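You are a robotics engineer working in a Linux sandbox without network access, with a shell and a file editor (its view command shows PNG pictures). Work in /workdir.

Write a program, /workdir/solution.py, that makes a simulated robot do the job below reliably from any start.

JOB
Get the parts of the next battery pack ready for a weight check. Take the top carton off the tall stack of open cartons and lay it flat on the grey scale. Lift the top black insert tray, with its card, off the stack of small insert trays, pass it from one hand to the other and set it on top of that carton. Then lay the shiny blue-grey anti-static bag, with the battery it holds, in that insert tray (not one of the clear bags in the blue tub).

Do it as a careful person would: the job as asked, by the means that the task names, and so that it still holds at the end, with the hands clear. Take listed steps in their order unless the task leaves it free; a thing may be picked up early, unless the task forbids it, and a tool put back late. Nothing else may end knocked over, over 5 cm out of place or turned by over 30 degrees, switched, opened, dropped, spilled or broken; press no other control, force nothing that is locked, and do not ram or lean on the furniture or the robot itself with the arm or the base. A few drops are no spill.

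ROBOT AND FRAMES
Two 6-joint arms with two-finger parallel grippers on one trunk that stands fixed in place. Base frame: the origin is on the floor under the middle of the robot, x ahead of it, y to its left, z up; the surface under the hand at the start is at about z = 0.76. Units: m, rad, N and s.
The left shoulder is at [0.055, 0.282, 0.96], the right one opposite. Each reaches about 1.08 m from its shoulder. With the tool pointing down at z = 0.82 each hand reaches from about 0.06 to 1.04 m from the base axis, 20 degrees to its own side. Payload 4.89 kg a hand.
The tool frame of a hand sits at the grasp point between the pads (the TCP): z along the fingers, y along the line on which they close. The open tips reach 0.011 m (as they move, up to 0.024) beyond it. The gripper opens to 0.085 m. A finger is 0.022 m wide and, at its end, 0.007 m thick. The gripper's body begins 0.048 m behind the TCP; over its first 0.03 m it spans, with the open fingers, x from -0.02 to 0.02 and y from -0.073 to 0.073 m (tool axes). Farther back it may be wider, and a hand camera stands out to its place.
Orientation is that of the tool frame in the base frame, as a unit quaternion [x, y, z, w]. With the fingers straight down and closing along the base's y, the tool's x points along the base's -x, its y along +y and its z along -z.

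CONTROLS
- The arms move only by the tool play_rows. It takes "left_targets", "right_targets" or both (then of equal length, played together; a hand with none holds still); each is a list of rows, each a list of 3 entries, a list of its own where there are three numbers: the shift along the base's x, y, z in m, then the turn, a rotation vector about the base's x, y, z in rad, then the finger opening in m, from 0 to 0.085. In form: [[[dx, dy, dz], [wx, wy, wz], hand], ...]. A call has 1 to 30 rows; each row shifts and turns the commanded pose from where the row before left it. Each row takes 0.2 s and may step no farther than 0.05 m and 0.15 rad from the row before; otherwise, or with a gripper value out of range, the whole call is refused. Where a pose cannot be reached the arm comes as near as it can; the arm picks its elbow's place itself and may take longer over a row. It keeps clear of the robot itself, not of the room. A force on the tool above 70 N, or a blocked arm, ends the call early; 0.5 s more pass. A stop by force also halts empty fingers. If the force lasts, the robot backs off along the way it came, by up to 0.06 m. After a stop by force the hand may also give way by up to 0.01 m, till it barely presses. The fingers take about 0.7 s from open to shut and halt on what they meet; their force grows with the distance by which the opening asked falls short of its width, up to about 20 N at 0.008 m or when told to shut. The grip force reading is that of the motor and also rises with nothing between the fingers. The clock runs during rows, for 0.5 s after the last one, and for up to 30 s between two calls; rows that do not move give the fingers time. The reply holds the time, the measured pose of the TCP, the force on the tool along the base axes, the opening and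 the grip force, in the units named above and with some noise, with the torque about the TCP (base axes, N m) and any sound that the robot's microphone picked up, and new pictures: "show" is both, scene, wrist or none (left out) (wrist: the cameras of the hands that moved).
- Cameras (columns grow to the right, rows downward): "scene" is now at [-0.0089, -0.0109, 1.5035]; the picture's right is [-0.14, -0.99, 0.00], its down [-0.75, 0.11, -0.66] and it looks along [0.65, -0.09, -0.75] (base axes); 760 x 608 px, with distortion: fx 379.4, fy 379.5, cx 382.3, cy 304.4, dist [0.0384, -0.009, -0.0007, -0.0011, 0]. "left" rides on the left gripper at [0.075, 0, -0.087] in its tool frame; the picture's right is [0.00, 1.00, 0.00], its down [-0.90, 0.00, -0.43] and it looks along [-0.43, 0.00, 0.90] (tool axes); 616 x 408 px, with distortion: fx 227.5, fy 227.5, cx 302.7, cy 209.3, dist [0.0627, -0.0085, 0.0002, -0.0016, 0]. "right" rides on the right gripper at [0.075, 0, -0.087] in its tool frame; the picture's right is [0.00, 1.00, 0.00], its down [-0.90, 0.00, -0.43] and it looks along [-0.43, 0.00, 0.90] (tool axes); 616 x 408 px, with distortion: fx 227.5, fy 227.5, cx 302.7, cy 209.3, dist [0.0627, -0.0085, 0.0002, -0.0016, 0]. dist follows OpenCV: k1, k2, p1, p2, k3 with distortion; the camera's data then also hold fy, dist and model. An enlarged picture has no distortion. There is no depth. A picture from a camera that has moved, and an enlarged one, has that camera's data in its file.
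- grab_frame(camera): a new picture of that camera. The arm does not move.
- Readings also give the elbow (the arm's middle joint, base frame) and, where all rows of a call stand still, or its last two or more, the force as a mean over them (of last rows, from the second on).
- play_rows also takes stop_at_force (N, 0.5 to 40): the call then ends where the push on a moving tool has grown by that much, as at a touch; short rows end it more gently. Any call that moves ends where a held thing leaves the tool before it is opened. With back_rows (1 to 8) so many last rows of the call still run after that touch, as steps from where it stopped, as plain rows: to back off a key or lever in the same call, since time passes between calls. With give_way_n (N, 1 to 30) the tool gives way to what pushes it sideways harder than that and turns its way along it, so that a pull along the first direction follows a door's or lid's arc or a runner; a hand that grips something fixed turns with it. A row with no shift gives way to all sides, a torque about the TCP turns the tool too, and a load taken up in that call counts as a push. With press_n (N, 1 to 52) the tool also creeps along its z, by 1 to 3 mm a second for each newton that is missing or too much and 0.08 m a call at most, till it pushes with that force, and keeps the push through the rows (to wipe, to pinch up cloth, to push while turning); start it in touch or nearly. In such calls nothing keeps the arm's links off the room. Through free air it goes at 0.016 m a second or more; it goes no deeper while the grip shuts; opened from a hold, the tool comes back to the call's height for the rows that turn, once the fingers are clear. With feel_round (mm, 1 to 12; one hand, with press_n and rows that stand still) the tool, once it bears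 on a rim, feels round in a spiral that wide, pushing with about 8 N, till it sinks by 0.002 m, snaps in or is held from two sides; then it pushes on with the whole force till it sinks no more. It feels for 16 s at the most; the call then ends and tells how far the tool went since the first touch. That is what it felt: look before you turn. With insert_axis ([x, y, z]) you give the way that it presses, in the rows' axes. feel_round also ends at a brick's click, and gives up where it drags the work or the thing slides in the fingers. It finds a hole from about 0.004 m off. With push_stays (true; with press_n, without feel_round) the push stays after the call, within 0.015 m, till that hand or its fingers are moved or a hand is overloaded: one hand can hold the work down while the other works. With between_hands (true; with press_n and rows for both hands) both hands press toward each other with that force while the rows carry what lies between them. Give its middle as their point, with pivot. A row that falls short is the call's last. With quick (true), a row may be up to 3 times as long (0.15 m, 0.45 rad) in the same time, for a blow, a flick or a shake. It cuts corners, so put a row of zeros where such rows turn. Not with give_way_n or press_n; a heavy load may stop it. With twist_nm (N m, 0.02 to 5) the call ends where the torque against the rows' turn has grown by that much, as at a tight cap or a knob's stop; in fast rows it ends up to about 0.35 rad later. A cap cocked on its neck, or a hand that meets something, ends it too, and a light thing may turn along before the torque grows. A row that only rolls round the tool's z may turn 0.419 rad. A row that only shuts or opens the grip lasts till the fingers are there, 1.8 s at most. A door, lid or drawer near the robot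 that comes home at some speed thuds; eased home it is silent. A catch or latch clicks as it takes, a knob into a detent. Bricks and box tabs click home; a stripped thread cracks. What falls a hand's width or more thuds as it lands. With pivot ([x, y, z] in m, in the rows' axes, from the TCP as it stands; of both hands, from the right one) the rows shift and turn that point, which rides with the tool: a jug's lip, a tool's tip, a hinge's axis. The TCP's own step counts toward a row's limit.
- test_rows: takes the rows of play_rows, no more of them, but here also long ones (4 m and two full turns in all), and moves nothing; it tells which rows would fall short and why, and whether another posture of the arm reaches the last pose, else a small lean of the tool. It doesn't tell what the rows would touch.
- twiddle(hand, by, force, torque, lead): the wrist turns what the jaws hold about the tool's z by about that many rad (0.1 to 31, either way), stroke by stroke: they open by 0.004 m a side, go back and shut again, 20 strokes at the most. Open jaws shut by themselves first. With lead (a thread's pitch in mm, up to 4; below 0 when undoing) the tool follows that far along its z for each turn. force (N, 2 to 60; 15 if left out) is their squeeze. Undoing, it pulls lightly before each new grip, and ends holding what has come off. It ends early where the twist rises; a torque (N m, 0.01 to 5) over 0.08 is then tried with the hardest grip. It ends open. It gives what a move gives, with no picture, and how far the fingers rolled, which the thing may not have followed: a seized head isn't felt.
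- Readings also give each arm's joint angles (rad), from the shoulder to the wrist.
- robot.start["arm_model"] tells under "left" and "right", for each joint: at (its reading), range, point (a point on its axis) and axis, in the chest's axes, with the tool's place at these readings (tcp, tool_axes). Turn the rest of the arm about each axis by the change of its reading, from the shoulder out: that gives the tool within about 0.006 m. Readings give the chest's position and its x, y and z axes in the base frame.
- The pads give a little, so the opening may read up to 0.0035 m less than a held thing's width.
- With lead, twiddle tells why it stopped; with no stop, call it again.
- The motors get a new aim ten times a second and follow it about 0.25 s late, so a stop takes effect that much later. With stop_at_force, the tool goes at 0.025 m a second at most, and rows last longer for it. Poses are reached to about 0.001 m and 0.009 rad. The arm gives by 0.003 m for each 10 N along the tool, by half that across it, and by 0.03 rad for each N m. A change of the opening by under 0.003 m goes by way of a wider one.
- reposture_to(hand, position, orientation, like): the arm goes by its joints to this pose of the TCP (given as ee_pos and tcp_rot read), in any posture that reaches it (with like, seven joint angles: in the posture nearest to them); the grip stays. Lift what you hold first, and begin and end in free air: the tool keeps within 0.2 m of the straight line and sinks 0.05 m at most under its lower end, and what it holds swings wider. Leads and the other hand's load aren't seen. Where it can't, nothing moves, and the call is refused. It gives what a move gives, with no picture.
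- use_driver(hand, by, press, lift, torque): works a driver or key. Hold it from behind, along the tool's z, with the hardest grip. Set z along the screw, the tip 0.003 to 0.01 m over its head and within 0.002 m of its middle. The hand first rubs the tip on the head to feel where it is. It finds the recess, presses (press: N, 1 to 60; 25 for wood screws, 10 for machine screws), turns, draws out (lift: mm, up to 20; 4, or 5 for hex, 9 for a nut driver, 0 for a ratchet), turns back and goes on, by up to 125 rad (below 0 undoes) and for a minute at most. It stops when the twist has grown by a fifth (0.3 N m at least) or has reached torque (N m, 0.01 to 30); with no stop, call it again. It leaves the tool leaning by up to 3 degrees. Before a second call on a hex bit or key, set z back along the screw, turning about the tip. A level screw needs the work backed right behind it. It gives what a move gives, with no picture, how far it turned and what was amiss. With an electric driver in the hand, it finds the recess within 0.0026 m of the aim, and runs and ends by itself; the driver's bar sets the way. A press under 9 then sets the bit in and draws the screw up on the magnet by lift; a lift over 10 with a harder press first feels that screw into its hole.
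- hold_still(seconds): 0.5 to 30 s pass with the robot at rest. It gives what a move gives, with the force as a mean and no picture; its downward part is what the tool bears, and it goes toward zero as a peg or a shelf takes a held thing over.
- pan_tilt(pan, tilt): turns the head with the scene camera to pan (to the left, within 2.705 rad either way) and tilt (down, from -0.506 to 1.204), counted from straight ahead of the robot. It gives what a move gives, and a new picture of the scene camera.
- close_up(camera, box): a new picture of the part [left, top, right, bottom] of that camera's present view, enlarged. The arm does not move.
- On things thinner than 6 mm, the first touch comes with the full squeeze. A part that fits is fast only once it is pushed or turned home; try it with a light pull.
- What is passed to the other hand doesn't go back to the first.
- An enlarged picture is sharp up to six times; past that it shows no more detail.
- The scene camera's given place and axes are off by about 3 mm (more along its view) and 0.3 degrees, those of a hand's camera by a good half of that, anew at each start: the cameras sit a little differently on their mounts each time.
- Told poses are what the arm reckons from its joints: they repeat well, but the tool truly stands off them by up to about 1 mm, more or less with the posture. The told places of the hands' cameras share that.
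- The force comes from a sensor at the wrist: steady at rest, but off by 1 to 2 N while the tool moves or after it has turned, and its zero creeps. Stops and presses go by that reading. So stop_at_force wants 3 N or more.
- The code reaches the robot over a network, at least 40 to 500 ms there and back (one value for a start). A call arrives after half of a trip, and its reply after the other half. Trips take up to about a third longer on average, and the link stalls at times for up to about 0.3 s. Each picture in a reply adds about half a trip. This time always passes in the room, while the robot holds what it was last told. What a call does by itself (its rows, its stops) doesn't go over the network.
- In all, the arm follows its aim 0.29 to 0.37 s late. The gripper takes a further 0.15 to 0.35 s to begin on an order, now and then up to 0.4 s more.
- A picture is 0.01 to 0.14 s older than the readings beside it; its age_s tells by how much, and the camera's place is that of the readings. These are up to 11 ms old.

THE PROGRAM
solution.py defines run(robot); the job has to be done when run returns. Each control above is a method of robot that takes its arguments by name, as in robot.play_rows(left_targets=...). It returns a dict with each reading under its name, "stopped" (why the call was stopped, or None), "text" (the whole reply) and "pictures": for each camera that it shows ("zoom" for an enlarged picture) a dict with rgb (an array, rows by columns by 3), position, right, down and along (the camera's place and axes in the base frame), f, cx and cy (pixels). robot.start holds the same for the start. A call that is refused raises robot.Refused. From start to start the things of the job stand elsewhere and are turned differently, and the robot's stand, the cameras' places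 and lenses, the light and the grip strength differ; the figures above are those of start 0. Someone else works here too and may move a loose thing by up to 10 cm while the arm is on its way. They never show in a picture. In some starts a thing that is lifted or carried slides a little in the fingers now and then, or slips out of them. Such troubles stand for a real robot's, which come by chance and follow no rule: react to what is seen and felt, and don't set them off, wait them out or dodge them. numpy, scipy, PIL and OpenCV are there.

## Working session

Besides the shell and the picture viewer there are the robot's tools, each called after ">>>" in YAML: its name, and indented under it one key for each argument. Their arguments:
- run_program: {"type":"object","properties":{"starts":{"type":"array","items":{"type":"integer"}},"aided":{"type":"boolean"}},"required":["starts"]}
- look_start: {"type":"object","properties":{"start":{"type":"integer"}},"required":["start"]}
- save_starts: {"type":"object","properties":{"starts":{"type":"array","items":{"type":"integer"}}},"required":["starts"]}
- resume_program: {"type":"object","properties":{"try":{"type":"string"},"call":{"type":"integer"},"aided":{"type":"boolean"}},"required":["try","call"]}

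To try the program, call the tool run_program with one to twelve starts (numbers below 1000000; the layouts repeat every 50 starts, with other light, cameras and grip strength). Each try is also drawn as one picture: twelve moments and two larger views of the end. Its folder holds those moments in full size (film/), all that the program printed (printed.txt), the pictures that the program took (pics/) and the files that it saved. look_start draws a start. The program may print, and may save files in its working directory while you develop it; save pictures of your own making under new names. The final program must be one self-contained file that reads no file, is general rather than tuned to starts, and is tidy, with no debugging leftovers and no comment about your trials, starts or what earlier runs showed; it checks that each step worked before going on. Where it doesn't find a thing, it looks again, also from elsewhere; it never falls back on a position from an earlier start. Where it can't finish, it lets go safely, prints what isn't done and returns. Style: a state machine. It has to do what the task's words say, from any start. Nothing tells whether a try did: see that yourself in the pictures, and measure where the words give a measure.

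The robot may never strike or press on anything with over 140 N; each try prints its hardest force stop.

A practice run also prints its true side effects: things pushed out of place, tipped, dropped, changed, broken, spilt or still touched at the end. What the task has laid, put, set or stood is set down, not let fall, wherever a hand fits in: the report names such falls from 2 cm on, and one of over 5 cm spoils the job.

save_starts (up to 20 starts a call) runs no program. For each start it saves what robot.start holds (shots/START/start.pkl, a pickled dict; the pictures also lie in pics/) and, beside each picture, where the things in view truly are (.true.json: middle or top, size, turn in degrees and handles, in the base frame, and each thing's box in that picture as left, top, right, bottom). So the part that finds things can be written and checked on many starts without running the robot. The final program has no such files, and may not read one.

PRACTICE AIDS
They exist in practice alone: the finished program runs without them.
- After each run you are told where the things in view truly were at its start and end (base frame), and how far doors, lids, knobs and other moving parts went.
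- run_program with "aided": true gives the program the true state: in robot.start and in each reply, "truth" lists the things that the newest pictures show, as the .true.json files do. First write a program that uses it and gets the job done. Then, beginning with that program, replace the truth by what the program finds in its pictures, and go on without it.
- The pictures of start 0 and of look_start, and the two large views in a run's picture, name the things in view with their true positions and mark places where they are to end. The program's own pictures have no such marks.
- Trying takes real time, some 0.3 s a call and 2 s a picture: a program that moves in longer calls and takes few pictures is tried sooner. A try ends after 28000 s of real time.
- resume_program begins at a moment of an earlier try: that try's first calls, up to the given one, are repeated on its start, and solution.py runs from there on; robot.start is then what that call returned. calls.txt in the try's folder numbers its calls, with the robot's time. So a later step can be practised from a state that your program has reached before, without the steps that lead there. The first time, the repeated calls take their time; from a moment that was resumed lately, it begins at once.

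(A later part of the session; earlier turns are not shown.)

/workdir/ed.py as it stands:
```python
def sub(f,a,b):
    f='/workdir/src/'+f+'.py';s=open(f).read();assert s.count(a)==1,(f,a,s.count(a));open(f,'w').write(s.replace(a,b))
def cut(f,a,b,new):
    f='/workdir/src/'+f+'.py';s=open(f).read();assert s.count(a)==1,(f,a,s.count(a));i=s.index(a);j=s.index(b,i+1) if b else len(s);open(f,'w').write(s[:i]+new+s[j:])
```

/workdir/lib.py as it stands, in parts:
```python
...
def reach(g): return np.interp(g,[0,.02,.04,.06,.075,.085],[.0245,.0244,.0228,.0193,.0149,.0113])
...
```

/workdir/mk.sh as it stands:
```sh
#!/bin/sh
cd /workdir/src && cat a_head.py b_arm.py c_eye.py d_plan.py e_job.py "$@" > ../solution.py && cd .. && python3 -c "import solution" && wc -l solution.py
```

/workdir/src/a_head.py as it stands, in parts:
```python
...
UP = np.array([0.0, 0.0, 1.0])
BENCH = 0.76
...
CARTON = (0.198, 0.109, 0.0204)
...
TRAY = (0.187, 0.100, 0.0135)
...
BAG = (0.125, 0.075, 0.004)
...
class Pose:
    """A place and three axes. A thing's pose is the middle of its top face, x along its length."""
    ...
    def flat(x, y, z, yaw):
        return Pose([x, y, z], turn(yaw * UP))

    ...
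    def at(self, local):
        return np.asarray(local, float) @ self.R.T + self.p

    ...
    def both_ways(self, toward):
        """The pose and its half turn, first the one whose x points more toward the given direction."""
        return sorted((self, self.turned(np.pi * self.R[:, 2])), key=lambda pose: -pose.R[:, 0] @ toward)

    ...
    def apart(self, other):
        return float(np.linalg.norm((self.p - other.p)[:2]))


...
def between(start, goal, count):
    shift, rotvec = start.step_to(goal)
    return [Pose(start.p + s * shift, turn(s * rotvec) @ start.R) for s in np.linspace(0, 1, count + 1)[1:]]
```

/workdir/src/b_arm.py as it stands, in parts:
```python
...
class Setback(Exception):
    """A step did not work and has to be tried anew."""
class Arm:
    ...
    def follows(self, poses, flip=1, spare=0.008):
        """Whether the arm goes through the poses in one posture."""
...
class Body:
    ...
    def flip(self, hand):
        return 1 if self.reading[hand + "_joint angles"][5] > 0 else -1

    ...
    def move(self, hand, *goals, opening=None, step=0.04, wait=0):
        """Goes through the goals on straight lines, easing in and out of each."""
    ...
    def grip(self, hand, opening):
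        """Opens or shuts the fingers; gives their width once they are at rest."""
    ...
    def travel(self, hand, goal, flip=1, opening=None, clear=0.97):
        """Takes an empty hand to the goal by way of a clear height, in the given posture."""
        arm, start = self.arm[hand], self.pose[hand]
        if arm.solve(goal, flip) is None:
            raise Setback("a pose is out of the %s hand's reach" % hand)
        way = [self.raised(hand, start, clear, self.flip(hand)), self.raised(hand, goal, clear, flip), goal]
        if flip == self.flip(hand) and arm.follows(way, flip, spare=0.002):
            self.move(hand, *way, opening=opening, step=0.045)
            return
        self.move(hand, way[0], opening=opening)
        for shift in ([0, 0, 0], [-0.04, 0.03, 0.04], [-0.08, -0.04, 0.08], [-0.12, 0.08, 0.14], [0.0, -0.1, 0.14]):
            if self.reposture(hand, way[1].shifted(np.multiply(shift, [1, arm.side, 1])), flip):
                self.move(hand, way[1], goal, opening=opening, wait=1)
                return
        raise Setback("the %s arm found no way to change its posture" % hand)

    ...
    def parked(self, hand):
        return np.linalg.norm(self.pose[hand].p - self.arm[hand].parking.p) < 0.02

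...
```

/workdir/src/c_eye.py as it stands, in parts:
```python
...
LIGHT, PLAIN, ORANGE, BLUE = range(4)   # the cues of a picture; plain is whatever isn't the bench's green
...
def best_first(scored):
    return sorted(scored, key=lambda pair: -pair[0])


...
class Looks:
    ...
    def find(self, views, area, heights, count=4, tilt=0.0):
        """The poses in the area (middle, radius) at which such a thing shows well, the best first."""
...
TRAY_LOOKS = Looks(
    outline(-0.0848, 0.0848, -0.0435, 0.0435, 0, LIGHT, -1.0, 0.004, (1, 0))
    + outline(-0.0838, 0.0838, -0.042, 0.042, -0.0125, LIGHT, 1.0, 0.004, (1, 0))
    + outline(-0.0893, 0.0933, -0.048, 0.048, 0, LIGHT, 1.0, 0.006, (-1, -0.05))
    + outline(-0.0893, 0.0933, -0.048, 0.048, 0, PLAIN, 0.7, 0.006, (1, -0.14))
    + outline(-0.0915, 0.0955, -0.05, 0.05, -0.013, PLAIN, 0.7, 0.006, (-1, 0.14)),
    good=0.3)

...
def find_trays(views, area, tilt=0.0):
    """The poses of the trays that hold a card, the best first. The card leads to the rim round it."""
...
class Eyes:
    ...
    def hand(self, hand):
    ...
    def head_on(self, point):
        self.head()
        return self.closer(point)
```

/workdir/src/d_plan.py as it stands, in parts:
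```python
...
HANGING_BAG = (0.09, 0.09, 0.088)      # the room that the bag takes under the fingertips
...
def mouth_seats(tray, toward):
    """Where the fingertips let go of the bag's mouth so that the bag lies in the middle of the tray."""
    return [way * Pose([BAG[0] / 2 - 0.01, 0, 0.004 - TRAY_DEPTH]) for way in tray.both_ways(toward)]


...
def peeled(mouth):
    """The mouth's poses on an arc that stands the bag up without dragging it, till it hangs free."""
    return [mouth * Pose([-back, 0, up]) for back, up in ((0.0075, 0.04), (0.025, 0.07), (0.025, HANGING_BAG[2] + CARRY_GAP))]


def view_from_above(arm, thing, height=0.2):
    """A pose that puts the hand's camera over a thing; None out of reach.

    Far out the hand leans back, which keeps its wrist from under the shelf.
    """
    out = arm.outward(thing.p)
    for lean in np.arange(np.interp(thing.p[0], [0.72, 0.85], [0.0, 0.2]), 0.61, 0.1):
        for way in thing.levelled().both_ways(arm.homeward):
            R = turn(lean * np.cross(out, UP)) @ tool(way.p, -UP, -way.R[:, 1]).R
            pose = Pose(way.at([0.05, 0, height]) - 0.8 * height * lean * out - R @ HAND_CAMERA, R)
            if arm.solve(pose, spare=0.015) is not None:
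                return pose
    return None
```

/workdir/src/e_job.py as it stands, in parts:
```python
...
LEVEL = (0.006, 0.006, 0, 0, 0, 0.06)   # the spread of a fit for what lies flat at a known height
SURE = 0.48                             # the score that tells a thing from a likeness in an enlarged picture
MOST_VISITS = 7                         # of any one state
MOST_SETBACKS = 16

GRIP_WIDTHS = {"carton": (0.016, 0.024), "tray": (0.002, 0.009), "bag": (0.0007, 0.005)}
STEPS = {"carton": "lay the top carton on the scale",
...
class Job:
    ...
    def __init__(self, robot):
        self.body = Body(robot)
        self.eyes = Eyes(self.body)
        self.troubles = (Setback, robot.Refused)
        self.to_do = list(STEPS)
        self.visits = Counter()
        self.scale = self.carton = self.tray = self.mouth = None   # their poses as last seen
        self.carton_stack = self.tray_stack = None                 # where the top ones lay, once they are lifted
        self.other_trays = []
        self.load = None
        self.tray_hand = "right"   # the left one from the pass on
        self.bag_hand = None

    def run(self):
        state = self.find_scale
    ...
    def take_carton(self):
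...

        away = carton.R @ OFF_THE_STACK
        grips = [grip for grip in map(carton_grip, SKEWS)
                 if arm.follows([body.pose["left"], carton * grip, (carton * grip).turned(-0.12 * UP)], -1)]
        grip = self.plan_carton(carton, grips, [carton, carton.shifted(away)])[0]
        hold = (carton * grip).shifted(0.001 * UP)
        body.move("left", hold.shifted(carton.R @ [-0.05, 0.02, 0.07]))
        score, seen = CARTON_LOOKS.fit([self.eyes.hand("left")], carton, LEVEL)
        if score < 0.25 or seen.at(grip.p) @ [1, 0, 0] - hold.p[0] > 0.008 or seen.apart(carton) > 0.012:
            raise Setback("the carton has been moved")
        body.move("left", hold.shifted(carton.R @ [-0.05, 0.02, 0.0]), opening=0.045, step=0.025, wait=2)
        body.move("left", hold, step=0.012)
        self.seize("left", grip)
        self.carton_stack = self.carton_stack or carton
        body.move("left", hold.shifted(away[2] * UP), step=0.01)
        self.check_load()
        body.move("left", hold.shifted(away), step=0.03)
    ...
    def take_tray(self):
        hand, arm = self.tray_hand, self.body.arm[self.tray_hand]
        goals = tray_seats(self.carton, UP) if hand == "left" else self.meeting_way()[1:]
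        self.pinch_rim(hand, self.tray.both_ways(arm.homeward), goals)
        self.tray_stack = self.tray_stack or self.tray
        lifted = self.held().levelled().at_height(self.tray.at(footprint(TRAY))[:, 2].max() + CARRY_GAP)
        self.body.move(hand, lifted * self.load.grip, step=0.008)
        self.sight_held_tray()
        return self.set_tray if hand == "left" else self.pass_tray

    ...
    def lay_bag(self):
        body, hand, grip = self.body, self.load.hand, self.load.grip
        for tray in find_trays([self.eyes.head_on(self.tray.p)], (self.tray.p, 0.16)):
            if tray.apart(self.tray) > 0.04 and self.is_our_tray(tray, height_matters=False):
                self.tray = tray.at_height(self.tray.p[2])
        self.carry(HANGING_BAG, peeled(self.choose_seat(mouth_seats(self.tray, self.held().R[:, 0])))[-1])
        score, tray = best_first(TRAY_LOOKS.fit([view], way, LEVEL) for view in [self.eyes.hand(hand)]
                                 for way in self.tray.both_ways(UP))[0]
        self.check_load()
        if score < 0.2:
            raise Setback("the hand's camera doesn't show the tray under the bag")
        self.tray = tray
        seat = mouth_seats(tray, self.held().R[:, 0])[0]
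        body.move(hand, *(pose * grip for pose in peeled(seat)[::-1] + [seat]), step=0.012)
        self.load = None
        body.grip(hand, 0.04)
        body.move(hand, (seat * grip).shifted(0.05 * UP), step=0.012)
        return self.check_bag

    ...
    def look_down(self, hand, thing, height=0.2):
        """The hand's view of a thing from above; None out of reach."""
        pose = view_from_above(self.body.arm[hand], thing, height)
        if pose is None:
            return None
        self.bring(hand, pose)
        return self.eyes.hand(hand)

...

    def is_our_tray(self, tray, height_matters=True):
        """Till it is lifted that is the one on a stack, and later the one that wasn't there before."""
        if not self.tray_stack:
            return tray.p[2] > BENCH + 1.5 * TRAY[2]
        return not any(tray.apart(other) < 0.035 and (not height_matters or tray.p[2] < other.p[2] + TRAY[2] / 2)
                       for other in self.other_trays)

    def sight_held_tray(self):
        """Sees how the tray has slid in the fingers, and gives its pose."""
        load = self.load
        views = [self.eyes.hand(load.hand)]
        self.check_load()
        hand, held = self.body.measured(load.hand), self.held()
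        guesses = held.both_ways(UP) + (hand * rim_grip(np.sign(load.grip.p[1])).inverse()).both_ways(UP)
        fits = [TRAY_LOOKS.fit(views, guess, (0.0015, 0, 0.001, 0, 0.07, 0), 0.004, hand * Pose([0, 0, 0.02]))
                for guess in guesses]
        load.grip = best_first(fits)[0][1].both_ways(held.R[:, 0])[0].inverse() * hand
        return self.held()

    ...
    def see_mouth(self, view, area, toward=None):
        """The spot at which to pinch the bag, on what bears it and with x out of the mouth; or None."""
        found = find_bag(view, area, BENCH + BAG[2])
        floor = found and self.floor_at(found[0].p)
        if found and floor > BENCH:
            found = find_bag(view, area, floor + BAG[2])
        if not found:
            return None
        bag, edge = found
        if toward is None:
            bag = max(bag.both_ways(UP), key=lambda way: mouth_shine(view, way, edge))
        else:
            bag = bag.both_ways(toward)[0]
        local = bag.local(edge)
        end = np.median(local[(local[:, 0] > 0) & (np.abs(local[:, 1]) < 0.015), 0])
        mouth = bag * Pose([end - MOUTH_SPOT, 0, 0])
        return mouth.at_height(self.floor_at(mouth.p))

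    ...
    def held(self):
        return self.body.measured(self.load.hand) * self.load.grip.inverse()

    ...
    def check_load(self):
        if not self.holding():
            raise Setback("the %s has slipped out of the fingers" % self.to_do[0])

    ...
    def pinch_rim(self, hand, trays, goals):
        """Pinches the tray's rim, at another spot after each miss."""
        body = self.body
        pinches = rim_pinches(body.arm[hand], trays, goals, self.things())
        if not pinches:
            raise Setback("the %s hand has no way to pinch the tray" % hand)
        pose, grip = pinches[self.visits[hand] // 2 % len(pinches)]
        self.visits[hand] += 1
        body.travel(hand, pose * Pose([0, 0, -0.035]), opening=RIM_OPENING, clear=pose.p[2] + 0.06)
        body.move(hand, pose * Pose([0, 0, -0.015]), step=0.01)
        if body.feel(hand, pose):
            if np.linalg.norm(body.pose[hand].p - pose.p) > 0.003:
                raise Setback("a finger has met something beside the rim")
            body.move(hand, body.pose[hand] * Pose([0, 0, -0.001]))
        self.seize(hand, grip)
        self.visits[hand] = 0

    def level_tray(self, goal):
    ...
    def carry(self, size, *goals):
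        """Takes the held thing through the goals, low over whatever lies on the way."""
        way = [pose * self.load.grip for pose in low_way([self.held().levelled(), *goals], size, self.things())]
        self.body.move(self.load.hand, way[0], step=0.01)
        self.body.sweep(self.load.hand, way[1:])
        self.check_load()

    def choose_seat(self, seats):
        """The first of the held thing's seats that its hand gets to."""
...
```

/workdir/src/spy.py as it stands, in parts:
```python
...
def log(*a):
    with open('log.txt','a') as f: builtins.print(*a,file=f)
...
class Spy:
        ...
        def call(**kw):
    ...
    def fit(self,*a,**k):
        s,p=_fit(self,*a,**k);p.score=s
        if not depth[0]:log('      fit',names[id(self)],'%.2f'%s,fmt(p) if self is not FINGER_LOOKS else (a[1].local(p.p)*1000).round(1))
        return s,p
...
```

View /workdir/runs/020_start12/film.png

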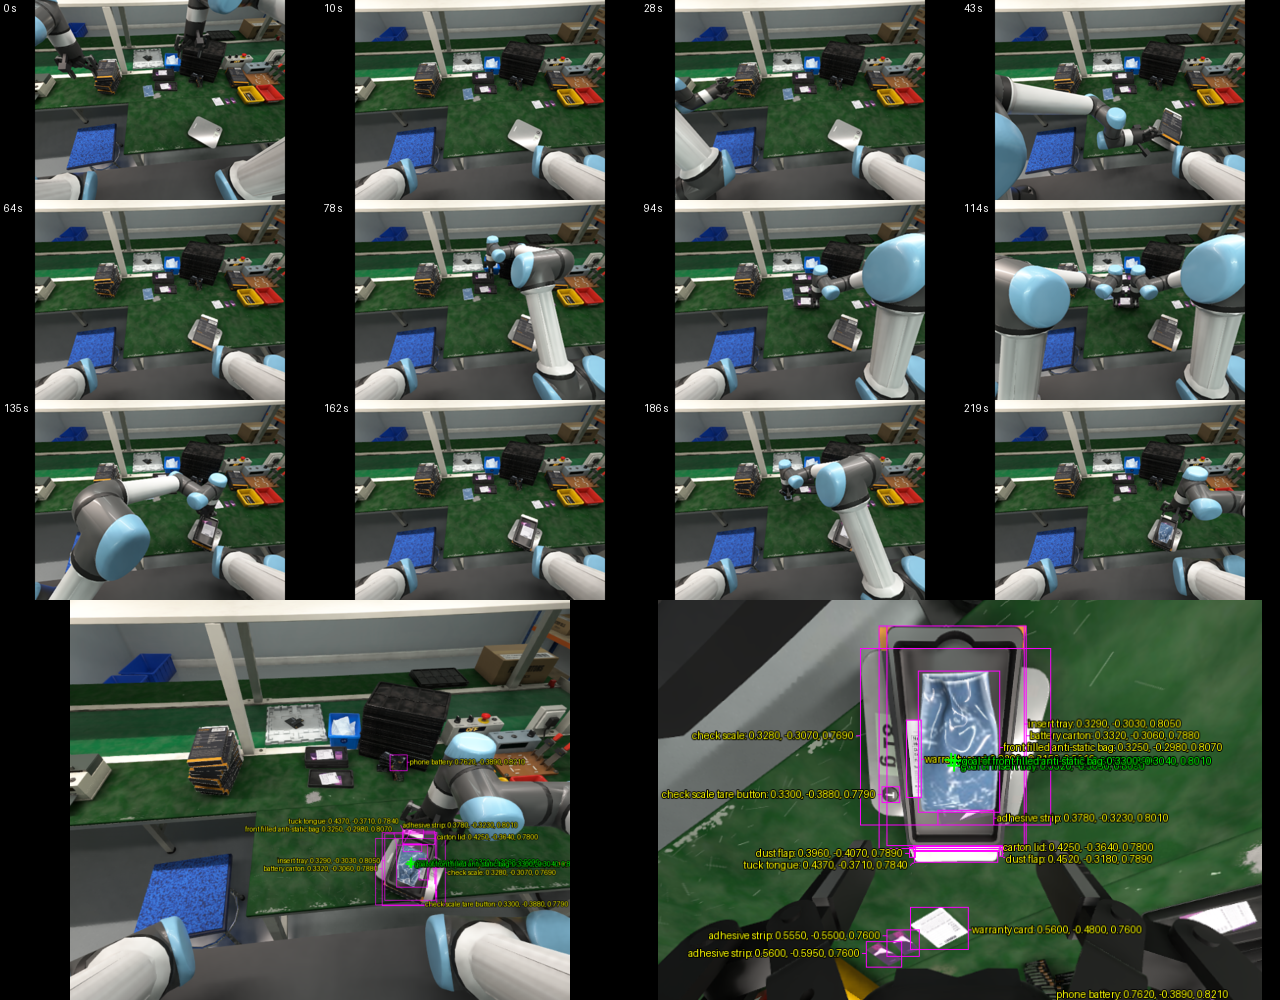

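```bash
cd /workdir && python3 - <<'E'
from ed import *
sub('e_job','"bag": (0.0007, 0.005)','"bag": (0.0007, 0.02)')
sub('e_job','''        if score < 0.25 or seen.at(grip.p) @ [1, 0, 0] - hold.p[0] > 0.008 or seen.apart(carton) > 0.012:''','''        if score < GLIMPSE or (seen * grip).apart(hold) > 0.008:''')
sub('e_job','''MOST_VISITS = 7 ''','''GLIMPSE = 0.22                          # the score that shows a half hidden thing to be where it was
MOST_VISITS = 7 ''')
cut('e_job','''        for tray in find_trays([self.eyes.head_on(self.tray.p)]''','''        seat = mouth_seats(tray''','''        self.carry(HANGING_BAG, peeled(self.choose_seat(mouth_seats(self.tray, self.held().R[:, 0])))[-1])
        views = [self.eyes.hand(hand)]
        self.check_load()
        guesses = self.tray.both_ways(UP) + TRAY_LOOKS.find(views, (self.tray.p, 0.14), [self.tray.p[2]])
        score, tray = best_first(TRAY_LOOKS.fit(views, guess, LEVEL) for guess in guesses)[0]
        if score < GLIMPSE:
            raise Setback("the hand's camera doesn't show the tray under the bag")
        expected, self.tray = self.tray, tray
        if tray.apart(expected) > 0.02:
            return self.lay_bag
''')
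cut('e_job','''    def is_our_tray(''','''    def sight_held_tray''','''    def is_our_tray(self, tray):
        """Till it is lifted that is the one on a stack, and later the one that wasn't there before."""
        if not self.tray_stack:
            return tray.p[2] > BENCH + 1.5 * TRAY[2]
        return all(tray.apart(other) > 0.035 or tray.p[2] > other.p[2] + TRAY[2] / 2 for other in self.other_trays)

''')
sub('c_eye','''    good=0.3)''','''    cue=PLAIN, least=2.0, good=0.3)''')
sub('e_job','''        pose = view_from_above(self.body.arm[hand], thing, height)
''','''        body, arm = self.body, self.body.arm[hand]
        toward = arm.homeward if body.parked(hand) else arm.homeward / 2 + body.pose[hand].R[:, 0]
        pose = view_from_above(arm, thing, height, toward)
''')
sub('d_plan','''def view_from_above(arm, thing, height=0.2):
    """A pose that puts the hand's camera over a thing; None out of reach.
''','''def view_from_above(arm, thing, height, toward):
    """A pose that puts the hand's camera over an end of a thing, if it can the one toward a direction; or None.
''')
sub('d_plan','both_ways(arm.homeward)','both_ways(toward)')
sub('e_job','''        pose, grip = pinches[self.visits[hand] // 2 % len(pinches)]
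        self.visits[hand] += 1
''','''        pose, grip = pinches[self.misses % len(pinches)]
        self.misses += 1
''')
sub('e_job','''        self.visits[hand] = 0
''','''        self.misses = 0
''')
sub('e_job','''        self.bag_hand = None
''','''        self.bag_hand = None
        self.misses = 0            # pinches of the tray that have failed in a row
''')
sub('b_arm','''        if flip == self.flip(hand) and arm.follows(way, flip, spare=0.002):
            self.move(hand, *way, opening=opening, step=0.045)
            return
''','''        rolled_back = between(way[0], way[1], 2)[0] * Pose.flat(0, 0, 0, np.pi)
        for poses in (way, [way[0], rolled_back, *way[1:]]):
            if flip == self.flip(hand) and arm.follows(poses, flip, spare=0.002):
                self.move(hand, *poses, opening=opening, step=0.045)
                return
''')
E
./mk.sh spy.py; cat > sm.sh <<'E'
#!/bin/sh
# summary of the states of each try of a run
for d in /workdir/runs/$1_*; do echo "$(basename $d): $(grep -E '^==|^SETBACK' $d/log.txt | sed 's/^== //; s/ call.*//; s/^SETBACK Setback \(.*\)/[\1]/' | tr '\n' ' ' | sed 's/find_scale find_carton take_carton lay_carton check_carton/CARTON/; s/find_tray take_tray pass_tray set_tray check_tray/TRAY/; s/find_bag take_bag lay_bag check_bag/BAG/')"; done
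E
chmod +x sm.sh
```

```text
1407 solution.py
```

>>> run_program:
  starts: [0,1,2,3,4,5,6,7,8,10]

```text
start 0: the program ran to its end; ended at 209 s after 124 calls; force stops 0; side effects: none; picture: runs/021_start0/film.png
truly, at the start (base frame, m): battery carton middle [0.76, 0.302, 0.954], turned -90.0 degrees; check scale middle [0.391, -0.257, 0.769], turned 29.0 degrees; insert tray middle [0.877, -0.107, 0.807], turned -94.0 degrees; front filled anti-static bag middle [0.716, 0.031, 0.764]; insert top [0.877, -0.105, 0.803], turned -94.0 degrees; check scale tare button middle [0.467, -0.286, 0.779], slid to -0.0 (shut 0.0, open 0.002); phone battery middle [0.762, -0.389, 0.821], turned 142.0 degrees; phone battery middle [0.79, -0.37, 0.825], turned -134.0 degrees; short battery middle [0.799, -0.354, 0.821], turned -126.0 degrees; adhesive strip middle [0.741, -0.142, 0.762], its own corners [[0.714, -0.126, 0.762], [0.712, -0.156, 0.762], [0.768, -0.158, 0.762], [0.769, -0.128, 0.762]], 100% lying open; phone battery middle [0.763, -0.39, 0.816], turned 145.0 degrees; short battery middle [0.801, -0.355, 0.816], turned -126.0 degrees; phone battery middle [0.763, -0.391, 0.812], turned 146.0 degrees; battery carton middle [0.79, 0.325, 0.934], turned -88.0 degrees; short battery middle [0.795, -0.353, 0.807], turned -120.0 degrees; insert tray middle [0.753, -0.115, 0.767], turned -98.0 degrees
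truly, at the end (base frame, m): battery carton middle [0.371, -0.253, 0.788], turned -158.0 degrees; check scale middle [0.391, -0.257, 0.769], turned 29.0 degrees; insert tray middle [0.372, -0.257, 0.805], turned -68.0 degrees; front filled anti-static bag middle [0.366, -0.242, 0.808]; insert top [0.372, -0.255, 0.801], turned -68.0 degrees
truly, parts that move: check scale tare button slides from 0 (shut) to 2 (open) mm: -0 at the start, -0 to -0 on the way, -0 at the end; dust flap turns from 0 (shut) to 150 (open) degrees: 89.3 at the start, 89.3 to 89.3 on the way, 89.3 at the end; carton lid turns from 0 (shut) to 175 (open) degrees: 81.9 at the start, 81.9 to 82.1 on the way, 82.1 at the end; dust flap turns from 0 (shut) to 150 (open) degrees: 77.2 at the start, 77.2 to 77.2 on the way, 77.2 at the end; tuck tongue turns from -20 (shut) to 90 (open) degrees: 75.4 at the start, 75.4 to 75.4 on the way, 75.4 at the end; dust flap turns from 0 (shut) to 150 (open) degrees: 77 at the start, 77 to 77 on the way, 77 at the end; dust flap turns from 0 (shut) to 150 (open) degrees: 89.3 at the start, 89.3 to 89.3 on the way, 89.3 at the end; dust flap turns from 0 (shut) to 150 (open) degrees: 89.3 at the start, 89.3 to 89.3 on the way, 89.3 at the end
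The job is done.

start 1: the program ran to its end; ended at 220 s after 118 calls; force stops 0; side effects: none; picture: runs/021_start1/film.png
truly, at the start (base frame, m): battery carton middle [0.76, 0.302, 0.954], turned -90.0 degrees; check scale middle [0.387, -0.06, 0.769], turned 171.0 degrees; insert tray middle [0.877, -0.107, 0.807], turned -94.0 degrees; front filled anti-static bag middle [0.716, 0.031, 0.764]; insert top [0.877, -0.105, 0.803], turned -94.0 degrees; battery carton middle [0.79, 0.325, 0.934], turned -88.0 degrees; battery carton middle [0.785, 0.309, 0.913], turned -90.0 degrees; battery carton middle [0.788, 0.321, 0.893], turned -97.0 degrees; battery carton middle [0.792, 0.325, 0.872], turned -101.0 degrees; battery carton middle [0.787, 0.33, 0.852], turned -105.0 degrees; tuck tongue middle [0.884, 0.302, 0.95], turned to 75.4 degrees (shut -20.0, open 90.0); battery carton middle [0.814, 0.337, 0.831], turned -106.0 degrees; battery carton middle [0.811, 0.339, 0.811], turned -105.0 degrees; tuck tongue middle [0.914, 0.329, 0.928], turned to 78.8 degrees (shut -20.0, open 90.0); battery carton middle [0.8, 0.334, 0.791], turned -104.0 degrees; battery carton middle [0.809, 0.33, 0.77], turned -100.0 degrees
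truly, at the end (base frame, m): battery carton middle [0.389, -0.064, 0.788], turned -87.0 degrees; check scale middle [0.387, -0.06, 0.769], turned 171.0 degrees; insert tray middle [0.387, -0.064, 0.805], turned -177.0 degrees; front filled anti-static bag middle [0.38, -0.066, 0.807]; insert top [0.389, -0.064, 0.801], turned -177.0 degrees
truly, parts that move: tuck tongue turns from -20 (shut) to 90 (open) degrees: 75.4 at the start, 75.4 to 75.4 on the way, 75.4 at the end; tuck tongue turns from -20 (shut) to 90 (open) degrees: 78.8 at the start, 78.8 to 78.8 on the way, 78.8 at the end; check scale tare button slides from 0 (shut) to 2 (open) mm: -0 at the start, -0 to -0 on the way, -0 at the end; dust flap turns from 0 (shut) to 150 (open) degrees: 89.3 at the start, 89.3 to 89.3 on the way, 89.3 at the end; carton lid turns from 0 (shut) to 175 (open) degrees: 81.9 at the start, 81.9 to 83.5 on the way, 83.5 at the end; dust flap turns from 0 (shut) to 150 (open) degrees: 77.2 at the start, 77.2 to 77.2 on the way, 77.2 at the end; tuck tongue turns from -20 (shut) to 90 (open) degrees: 75.4 at the start, 75.4 to 75.4 on the way, 75.4 at the end; dust flap turns from 0 (shut) to 150 (open) degrees: 77 at the start, 77 to 77 on the way, 77 at the end
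The job is done.

start 2: the program ran to its end; ended at 222 s after 123 calls; force stops 0; side effects: none; picture: runs/021_start2/film.png
truly, at the start (base frame, m): battery carton middle [0.76, 0.202, 0.954], turned -90.0 degrees; check scale middle [0.444, -0.386, 0.769], turned 46.0 degrees; insert tray middle [0.877, -0.207, 0.807], turned -94.0 degrees; front filled anti-static bag middle [0.716, -0.069, 0.764]; insert top [0.877, -0.205, 0.803], turned -94.0 degrees; battery carton middle [0.79, 0.225, 0.934], turned -88.0 degrees; battery carton middle [0.785, 0.209, 0.913], turned -90.0 degrees; battery carton middle [0.788, 0.22, 0.893], turned -97.0 degrees; battery carton middle [0.792, 0.224, 0.872], turned -101.0 degrees; check scale tare button middle [0.525, -0.393, 0.779], slid to -0.0 (shut 0.0, open 0.002); battery carton middle [0.787, 0.23, 0.852], turned -105.0 degrees; tuck tongue middle [0.884, 0.202, 0.95], turned to 75.4 degrees (shut -20.0, open 90.0); adhesive strip middle [0.741, -0.242, 0.762], its own corners [[0.713, -0.226, 0.762], [0.712, -0.256, 0.762], [0.768, -0.258, 0.762], [0.769, -0.228, 0.762]], 100% lying open; insert tray middle [0.753, -0.215, 0.767], turned -98.0 degrees; warranty card middle [0.756, -0.208, 0.763], its own corners [[0.783, -0.168, 0.763], [0.72, -0.176, 0.763], [0.73, -0.248, 0.763], [0.793, -0.239, 0.763]], 100% lying open; battery carton middle [0.814, 0.237, 0.831], turned -106.0 degrees
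truly, at the end (base frame, m): battery carton middle [0.437, -0.382, 0.788], turned -171.0 degrees; check scale middle [0.444, -0.386, 0.769], turned 46.0 degrees; insert tray middle [0.437, -0.384, 0.805], turned -81.0 degrees; front filled anti-static bag middle [0.425, -0.372, 0.81]; insert top [0.437, -0.382, 0.801], turned -81.0 degrees
truly, parts that move: check scale tare button slides from 0 (shut) to 2 (open) mm: -0 at the start, -0 to -0 on the way, -0 at the end; tuck tongue turns from -20 (shut) to 90 (open) degrees: 75.4 at the start, 75.4 to 75.4 on the way, 75.4 at the end; dust flap turns from 0 (shut) to 150 (open) degrees: 89.3 at the start, 89.3 to 89.3 on the way, 89.3 at the end; carton lid turns from 0 (shut) to 175 (open) degrees: 81.9 at the start, 81.9 to 81.9 on the way, 81.9 at the end; dust flap turns from 0 (shut) to 150 (open) degrees: 77 at the start, 77 to 77 on the way, 77 at the end; carton lid turns from 0 (shut) to 175 (open) degrees: 80.4 at the start, 80.4 to 80.4 on the way, 80.4 at the end; carton lid turns from 0 (shut) to 175 (open) degrees: 81.9 at the start, 81.9 to 82.3 on the way, 82.3 at the end; dust flap turns from 0 (shut) to 150 (open) degrees: 89.3 at the start, 89.3 to 89.3 on the way, 89.3 at the end
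The job is done.

start 3: the program ran to its end; ended at 247 s after 117 calls; force stops 0; side effects: none; picture: runs/021_start3/film.png
truly, at the start (base frame, m): battery carton middle [0.76, 0.252, 0.954], turned -90.0 degrees; check scale middle [0.42, -0.171, 0.769], turned 165.0 degrees; insert tray middle [0.877, -0.157, 0.807], turned -94.0 degrees; front filled anti-static bag middle [0.716, -0.019, 0.764]; insert top [0.877, -0.155, 0.803], turned -94.0 degrees; battery carton middle [0.79, 0.275, 0.934], turned -88.0 degrees; battery carton middle [0.785, 0.259, 0.913], turned -90.0 degrees; battery carton middle [0.788, 0.271, 0.893], turned -97.0 degrees; battery carton middle [0.792, 0.275, 0.872], turned -101.0 degrees; battery carton middle [0.787, 0.28, 0.852], turned -105.0 degrees; tuck tongue middle [0.884, 0.252, 0.95], turned to 75.4 degrees (shut -20.0, open 90.0); battery carton middle [0.814, 0.287, 0.831], turned -106.0 degrees; battery carton middle [0.811, 0.289, 0.811], turned -105.0 degrees; tuck tongue middle [0.914, 0.279, 0.928], turned to 78.8 degrees (shut -20.0, open 90.0); dust flap middle [0.89, 0.205, 0.894], turned to 90.6 degrees (shut 0.0, open 150.0); battery carton middle [0.8, 0.284, 0.791], turned -104.0 degrees
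truly, at the end (base frame, m): battery carton middle [0.425, -0.174, 0.788], turned -90.0 degrees; check scale middle [0.42, -0.171, 0.769], turned 165.0 degrees; insert tray middle [0.42, -0.174, 0.805], turned 179.0 degrees; front filled anti-static bag middle [0.413, -0.172, 0.808]; insert top [0.422, -0.174, 0.801], turned 179.0 degrees
truly, parts that move: tuck tongue turns from -20 (shut) to 90 (open) degrees: 75.4 at the start, 75.4 to 75.4 on the way, 75.4 at the end; tuck tongue turns from -20 (shut) to 90 (open) degrees: 78.8 at the start, 78.8 to 78.8 on the way, 78.8 at the end; dust flap turns from 0 (shut) to 150 (open) degrees: 90.6 at the start, 89.3 to 90.6 on the way, 89.3 at the end; check scale tare button slides from 0 (shut) to 2 (open) mm: -0 at the start, -0 to -0 on the way, -0 at the end; dust flap turns from 0 (shut) to 150 (open) degrees: 89.3 at the start, 89.3 to 89.3 on the way, 89.3 at the end; carton lid turns from 0 (shut) to 175 (open) degrees: 81.9 at the start, 81.9 to 81.9 on the way, 81.9 at the end; tuck tongue turns from -20 (shut) to 90 (open) degrees: 75.4 at the start, 75.4 to 75.4 on the way, 75.4 at the end; dust flap turns from 0 (shut) to 150 (open) degrees: 77 at the start, 77 to 77 on the way, 77 at the end
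The job is done.

start 4: the program ran to its end; ended at 202 s after 122 calls; force stops 0; side effects: none; picture: runs/021_start4/film.png
truly, at the start (base frame, m): battery carton middle [0.76, 0.252, 0.954], turned -90.0 degrees; check scale middle [0.426, -0.227, 0.769], turned -156.0 degrees; insert tray middle [0.877, -0.157, 0.807], turned -94.0 degrees; front filled anti-static bag middle [0.716, -0.019, 0.764]; insert top [0.877, -0.155, 0.803], turned -94.0 degrees; battery carton middle [0.79, 0.275, 0.934], turned -88.0 degrees; battery carton middle [0.785, 0.259, 0.913], turned -90.0 degrees; battery carton middle [0.788, 0.27, 0.893], turned -97.0 degrees; battery carton middle [0.792, 0.274, 0.872], turned -101.0 degrees; battery carton middle [0.787, 0.28, 0.852], turned -105.0 degrees; tuck tongue middle [0.884, 0.252, 0.95], turned to 75.4 degrees (shut -20.0, open 90.0); check scale tare button middle [0.353, -0.191, 0.779], slid to -0.0 (shut 0.0, open 0.002); battery carton middle [0.814, 0.287, 0.831], turned -106.0 degrees; tuck tongue middle [0.914, 0.279, 0.928], turned to 78.8 degrees (shut -20.0, open 90.0); battery carton middle [0.811, 0.289, 0.811], turned -105.0 degrees; adhesive strip middle [0.741, -0.192, 0.762], its own corners [[0.714, -0.176, 0.762], [0.712, -0.206, 0.762], [0.768, -0.208, 0.762], [0.769, -0.178, 0.762]], 100% lying open
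truly, at the end (base frame, m): battery carton middle [0.446, -0.221, 0.788], turned -153.0 degrees; check scale middle [0.426, -0.227, 0.769], turned -156.0 degrees; insert tray middle [0.446, -0.223, 0.805], turned -64.0 degrees; front filled anti-static bag middle [0.436, -0.209, 0.808]; insert top [0.445, -0.221, 0.801], turned -64.0 degrees
truly, parts that move: tuck tongue turns from -20 (shut) to 90 (open) degrees: 75.4 at the start, 75.4 to 75.4 on the way, 75.4 at the end; check scale tare button slides from 0 (shut) to 2 (open) mm: -0 at the start, -0 to -0 on the way, -0 at the end; tuck tongue turns from -20 (shut) to 90 (open) degrees: 78.8 at the start, 78.8 to 78.8 on the way, 78.8 at the end; dust flap turns from 0 (shut) to 150 (open) degrees: 89.3 at the start, 89.3 to 89.3 on the way, 89.3 at the end; carton lid turns from 0 (shut) to 175 (open) degrees: 81.9 at the start, 81.9 to 81.9 on the way, 81.9 at the end; tuck tongue turns from -20 (shut) to 90 (open) degrees: 75.4 at the start, 75.4 to 75.4 on the way, 75.4 at the end; dust flap turns from 0 (shut) to 150 (open) degrees: 77 at the start, 77 to 77 on the way, 77 at the end; carton lid turns from 0 (shut) to 175 (open) degrees: 80.4 at the start, 80.4 to 80.4 on the way, 80.4 at the end
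The job is done.

start 5: the program ran to its end; ended at 238 s after 118 calls; force stops 0; side effects: none; picture: runs/021_start5/film.png
truly, at the start (base frame, m): battery carton middle [0.76, 0.252, 0.954], turned -90.0 degrees; check scale middle [0.522, -0.358, 0.769], turned -82.0 degrees; insert tray middle [0.877, -0.157, 0.807], turned -94.0 degrees; front filled anti-static bag middle [0.716, -0.019, 0.764]; insert top [0.877, -0.155, 0.803], turned -94.0 degrees; battery carton middle [0.79, 0.275, 0.934], turned -88.0 degrees; battery carton middle [0.785, 0.259, 0.913], turned -90.0 degrees; battery carton middle [0.788, 0.27, 0.893], turned -97.0 degrees; battery carton middle [0.792, 0.274, 0.872], turned -101.0 degrees; battery carton middle [0.787, 0.28, 0.852], turned -105.0 degrees; tuck tongue middle [0.884, 0.252, 0.95], turned to 75.4 degrees (shut -20.0, open 90.0); check scale tare button middle [0.467, -0.418, 0.779], slid to -0.0 (shut 0.0, open 0.002); battery carton middle [0.814, 0.287, 0.831], turned -106.0 degrees
truly, at the end (base frame, m): battery carton middle [0.523, -0.361, 0.788], turned -119.0 degrees; check scale middle [0.522, -0.358, 0.769], turned -82.0 degrees; insert tray middle [0.526, -0.361, 0.805], turned -29.0 degrees; front filled anti-static bag middle [0.512, -0.357, 0.808]; insert top [0.524, -0.36, 0.801], turned -29.0 degrees
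truly, parts that move: tuck tongue turns from -20 (shut) to 90 (open) degrees: 75.4 at the start, 75.4 to 75.4 on the way, 75.4 at the end; check scale tare button slides from 0 (shut) to 2 (open) mm: -0 at the start, -0 to -0 on the way, -0 at the end; dust flap turns from 0 (shut) to 150 (open) degrees: 89.3 at the start, 89.3 to 89.3 on the way, 89.3 at the end; carton lid turns from 0 (shut) to 175 (open) degrees: 81.9 at the start, 81.9 to 81.9 on the way, 81.9 at the end; dust flap turns from 0 (shut) to 150 (open) degrees: 77 at the start, 77 to 77 on the way, 77 at the end; carton lid turns from 0 (shut) to 175 (open) degrees: 80.4 at the start, 80.4 to 80.4 on the way, 80.4 at the end; carton lid turns from 0 (shut) to 175 (open) degrees: 81.9 at the start, 81.9 to 82.1 on the way, 82.1 at the end; dust flap turns from 0 (shut) to 150 (open) degrees: 89.3 at the start, 77.3 to 89.3 on the way, 77.3 at the end
The job is done.

start 6: the program ran to its end; ended at 229 s after 127 calls; force stops 0; side effects: none; picture: runs/021_start6/film.png
truly, at the start (base frame, m): battery carton middle [0.76, 0.202, 0.954], turned -90.0 degrees; check scale middle [0.46, -0.309, 0.769], turned -151.0 degrees; insert tray middle [0.877, -0.207, 0.807], turned -94.0 degrees; front filled anti-static bag middle [0.716, -0.069, 0.764]; insert top [0.877, -0.205, 0.803], turned -94.0 degrees; battery carton middle [0.79, 0.225, 0.934], turned -88.0 degrees; battery carton middle [0.785, 0.209, 0.913], turned -90.0 degrees; battery carton middle [0.788, 0.22, 0.893], turned -97.0 degrees; battery carton middle [0.792, 0.224, 0.872], turned -101.0 degrees; battery carton middle [0.787, 0.23, 0.852], turned -105.0 degrees; tuck tongue middle [0.884, 0.202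, 0.95], turned to 75.4 degrees (shut -20.0, open 90.0); battery carton middle [0.814, 0.237, 0.831], turned -106.0 degrees; dust flap middle [0.89, 0.155, 0.894], turned to 90.6 degrees (shut 0.0, open 150.0); battery carton middle [0.811, 0.239, 0.811], turned -105.0 degrees; dust flap middle [0.889, 0.153, 0.873], turned to 79.5 degrees (shut 0.0, open 150.0); battery carton middle [0.8, 0.234, 0.791], turned -104.0 degrees
truly, at the end (base frame, m): battery carton middle [0.463, -0.297, 0.79], turned -150.0 degrees; check scale middle [0.46, -0.309, 0.769], turned -151.0 degrees; insert tray middle [0.464, -0.297, 0.806], turned -60.0 degrees; front filled anti-static bag middle [0.455, -0.29, 0.808]; insert top [0.463, -0.296, 0.802], turned -60.0 degrees
truly, parts that move: tuck tongue turns from -20 (shut) to 90 (open) degrees: 75.4 at the start, 75.4 to 75.4 on the way, 75.4 at the end; dust flap turns from 0 (shut) to 150 (open) degrees: 90.6 at the start, 90.6 to 90.6 on the way, 90.6 at the end; dust flap turns from 0 (shut) to 150 (open) degrees: 79.5 at the start, 79.5 to 79.5 on the way, 79.5 at the end; check scale tare button slides from 0 (shut) to 2 (open) mm: -0 at the start, -0 to -0 on the way, -0 at the end; dust flap turns from 0 (shut) to 150 (open) degrees: 89.3 at the start, 89.3 to 89.3 on the way, 89.3 at the end; carton lid turns from 0 (shut) to 175 (open) degrees: 81.9 at the start, 81.9 to 81.9 on the way, 81.9 at the end; dust flap turns from 0 (shut) to 150 (open) degrees: 77 at the start, 77 to 77 on the way, 77 at the end; carton lid turns from 0 (shut) to 175 (open) degrees: 80.4 at the start, 80.4 to 80.4 on the way, 80.4 at the end
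The job is done.

start 7: the program ran to its end; ended at 218 s after 148 calls; force stops 0; side effects: none; picture: runs/021_start7/film.png
truly, at the start (base frame, m): battery carton middle [0.76, 0.252, 0.954], turned -90.0 degrees; check scale middle [0.463, -0.352, 0.769], turned -166.0 degrees; insert tray middle [0.877, -0.157, 0.807], turned -94.0 degrees; front filled anti-static bag middle [0.716, -0.019, 0.764]; insert top [0.877, -0.155, 0.803], turned -94.0 degrees; battery carton middle [0.79, 0.275, 0.934], turned -88.0 degrees; battery carton middle [0.785, 0.259, 0.913], turned -90.0 degrees; phone battery middle [0.79, -0.42, 0.825], turned -134.0 degrees; phone battery middle [0.762, -0.439, 0.821], turned 142.0 degrees; short battery middle [0.799, -0.404, 0.821], turned -126.0 degrees; battery carton middle [0.788, 0.27, 0.893], turned -97.0 degrees; black blister tray middle [0.926, -0.488, 0.998], turned -118.0 degrees; short battery middle [0.801, -0.405, 0.816], turned -126.0 degrees; black blister tray middle [0.926, -0.485, 0.989], turned -118.0 degrees; phone battery middle [0.763, -0.441, 0.812], turned 146.0 degrees; black blister tray middle [0.925, -0.486, 0.98], turned -119.0 degrees
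truly, at the end (base frame, m): battery carton middle [0.466, -0.366, 0.788], turned -78.0 degrees; check scale middle [0.463, -0.352, 0.769], turned -166.0 degrees; insert tray middle [0.462, -0.367, 0.805], turned -169.0 degrees; front filled anti-static bag middle [0.454, -0.367, 0.806]; insert top [0.464, -0.367, 0.801], turned -169.0 degrees
truly, parts that move: dust flap turns from 0 (shut) to 150 (open) degrees: 89.3 at the start, 89.3 to 89.3 on the way, 89.3 at the end; carton lid turns from 0 (shut) to 175 (open) degrees: 81.9 at the start, 81.9 to 81.9 on the way, 81.9 at the end; tuck tongue turns from -20 (shut) to 90 (open) degrees: 75.4 at the start, 75.4 to 75.4 on the way, 75.4 at the end; dust flap turns from 0 (shut) to 150 (open) degrees: 77 at the start, 77 to 77 on the way, 77 at the end; carton lid turns from 0 (shut) to 175 (open) degrees: 80.4 at the start, 80.4 to 80.4 on the way, 80.4 at the end; carton lid turns from 0 (shut) to 175 (open) degrees: 81.9 at the start, 81.9 to 82.1 on the way, 82.1 at the end; dust flap turns from 0 (shut) to 150 (open) degrees: 89.3 at the start, 89.3 to 89.3 on the way, 89.3 at the end; check scale tare button slides from 0 (shut) to 2 (open) mm: -0 at the start, -0 to -0 on the way, -0 at the end
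The job is done.

start 8: the program ran to its end; ended at 212 s after 120 calls; force stops 0; side effects: none; picture: runs/021_start8/film.png
truly, at the start (base frame, m): battery carton middle [0.76, 0.302, 0.954], turned -90.0 degrees; check scale middle [0.393, 0.043, 0.769], turned -48.0 degrees; insert tray middle [0.877, -0.107, 0.807], turned -94.0 degrees; front filled anti-static bag middle [0.716, 0.031, 0.764]; insert top [0.877, -0.105, 0.803], turned -94.0 degrees; battery carton middle [0.79, 0.325, 0.934], turned -88.0 degrees; battery carton middle [0.785, 0.309, 0.913], turned -90.0 degrees; battery carton middle [0.788, 0.321, 0.893], turned -97.0 degrees; battery carton middle [0.792, 0.325, 0.872], turned -101.0 degrees; battery carton middle [0.787, 0.33, 0.852], turned -105.0 degrees; tuck tongue middle [0.884, 0.302, 0.95], turned to 75.4 degrees (shut -20.0, open 90.0); check scale tare button middle [0.382, -0.037, 0.779], slid to -0.0 (shut 0.0, open 0.002); battery carton middle [0.814, 0.337, 0.831], turned -106.0 degrees; adhesive strip middle [0.741, -0.142, 0.762], its own corners [[0.714, -0.126, 0.762], [0.712, -0.156, 0.762], [0.768, -0.158, 0.762], [0.77, -0.128, 0.762]], 100% lying open; tuck tongue middle [0.914, 0.329, 0.928], turned to 78.8 degrees (shut -20.0, open 90.0); insert tray middle [0.753, -0.114, 0.767], turned -97.0 degrees
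truly, at the end (base frame, m): battery carton middle [0.395, 0.04, 0.788], turned -126.0 degrees; check scale middle [0.393, 0.043, 0.769], turned -48.0 degrees; insert tray middle [0.395, 0.041, 0.805], turned -36.0 degrees; front filled anti-static bag middle [0.387, 0.05, 0.807]; insert top [0.393, 0.042, 0.801], turned -36.0 degrees
truly, parts that move: tuck tongue turns from -20 (shut) to 90 (open) degrees: 75.4 at the start, 75.4 to 75.4 on the way, 75.4 at the end; check scale tare button slides from 0 (shut) to 2 (open) mm: -0 at the start, -0 to -0 on the way, -0 at the end; tuck tongue turns from -20 (shut) to 90 (open) degrees: 78.8 at the start, 78.8 to 78.8 on the way, 78.8 at the end; dust flap turns from 0 (shut) to 150 (open) degrees: 89.3 at the start, 89.3 to 89.3 on the way, 89.3 at the end; carton lid turns from 0 (shut) to 175 (open) degrees: 81.9 at the start, 81.9 to 82.1 on the way, 82.1 at the end; dust flap turns from 0 (shut) to 150 (open) degrees: 77.2 at the start, 77.2 to 77.2 on the way, 77.2 at the end; tuck tongue turns from -20 (shut) to 90 (open) degrees: 75.4 at the start, 75.4 to 75.4 on the way, 75.4 at the end; dust flap turns from 0 (shut) to 150 (open) degrees: 77 at the start, 77 to 77 on the way, 77 at the end
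The job is done.

start 10: the program ran to its end; ended at 219 s after 192 calls; force stops 0; side effects: none; picture: runs/021_start10/film.png
truly, at the start (base frame, m): battery carton middle [0.81, 0.252, 0.954], turned -90.0 degrees; check scale middle [0.372, 0.024, 0.769], turned 152.0 degrees; insert tray middle [0.927, -0.157, 0.807], turned -94.0 degrees; front filled anti-static bag middle [0.766, -0.019, 0.764]; insert top [0.927, -0.155, 0.803], turned -94.0 degrees; battery carton middle [0.84, 0.275, 0.934], turned -88.0 degrees; battery carton middle [0.835, 0.259, 0.913], turned -90.0 degrees; battery carton middle [0.838, 0.271, 0.893], turned -97.0 degrees; battery carton middle [0.842, 0.275, 0.872], turned -101.0 degrees; battery carton middle [0.837, 0.28, 0.852], turned -105.0 degrees; tuck tongue middle [0.934, 0.252, 0.95], turned to 75.4 degrees (shut -20.0, open 90.0); battery carton middle [0.864, 0.287, 0.831], turned -106.0 degrees; battery carton middle [0.861, 0.289, 0.811], turned -105.0 degrees; check scale tare button middle [0.356, 0.104, 0.779], slid to -0.0 (shut 0.0, open 0.002); battery carton middle [0.85, 0.284, 0.791], turned -104.0 degrees; adhesive strip middle [0.791, -0.192, 0.762], its own corners [[0.764, -0.176, 0.762], [0.762, -0.206, 0.762], [0.818, -0.208, 0.762], [0.82, -0.178, 0.762]], 100% lying open
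truly, at the end (base frame, m): battery carton middle [0.81, 0.252, 0.954], turned -90.0 degrees; check scale middle [0.372, 0.024, 0.769], turned 152.0 degrees; insert tray middle [0.927, -0.157, 0.807], turned -94.0 degrees; front filled anti-static bag middle [0.766, -0.019, 0.764]; insert top [0.927, -0.155, 0.803], turned -94.0 degrees
truly, parts that move: tuck tongue turns from -20 (shut) to 90 (open) degrees: 75.4 at the start, 75.4 to 75.4 on the way, 75.4 at the end; check scale tare button slides from 0 (shut) to 2 (open) mm: -0 at the start, -0 to -0 on the way, -0 at the end; dust flap turns from 0 (shut) to 150 (open) degrees: 89.3 at the start, 89.3 to 89.3 on the way, 89.3 at the end; carton lid turns from 0 (shut) to 175 (open) degrees: 81.9 at the start, 81.9 to 81.9 on the way, 81.9 at the end; dust flap turns from 0 (shut) to 150 (open) degrees: 77 at the start, 77 to 77 on the way, 77 at the end; carton lid turns from 0 (shut) to 175 (open) degrees: 80.4 at the start, 80.4 to 80.4 on the way, 80.4 at the end; carton lid turns from 0 (shut) to 175 (open) degrees: 81.9 at the start, 81.9 to 81.9 on the way, 81.9 at the end
Setback in take_carton: the left hand has no way to lay the carton on the scale
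Setback in take_carton: the left hand has no way to lay the carton on the scale
Setback in take_carton: the left hand has no way to lay the carton on the scale
Setback in take_carton: the left hand has no way to lay the carton on the scale
Setback in take_carton: the left hand has no way to lay the carton on the scale
Setback in take_carton: the left hand has no way to lay the carton on the scale
Setback in take_carton: the left hand has no way to lay the carton on the scale
Not done: lay the top carton on the scale; pass the top insert tray to the other hand and set it on the carton; lay the anti-static bag in the insert tray.
```

```bash
cd /workdir; ./sm.sh 021
```

```text
021_start0: CARTON TRAY BAG finish 
021_start1: CARTON TRAY BAG finish 
021_start10: find_scale find_carton take_carton [the left hand has no way to lay the carton on the scale] recover find_scale find_carton take_carton [the left hand has no way to lay the carton on the scale] recover find_scale find_carton take_carton [the left hand has no way to lay the carton on the scale] recover find_scale find_carton take_carton [the left hand has no way to lay the carton on the scale] recover find_scale find_carton take_carton [the left hand has no way to lay the carton on the scale] recover find_scale find_carton take_carton [the left hand has no way to lay the carton on the scale] recover find_scale find_carton take_carton [the left hand has no way to lay the carton on the scale] recover finish 
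021_start2: CARTON TRAY BAG finish 
021_start3: CARTON TRAY BAG finish 
021_start4: CARTON TRAY BAG finish 
021_start5: CARTON TRAY BAG finish 
021_start6: CARTON TRAY BAG finish 
021_start7: CARTON TRAY BAG finish 
021_start8: CARTON TRAY BAG finish 
```

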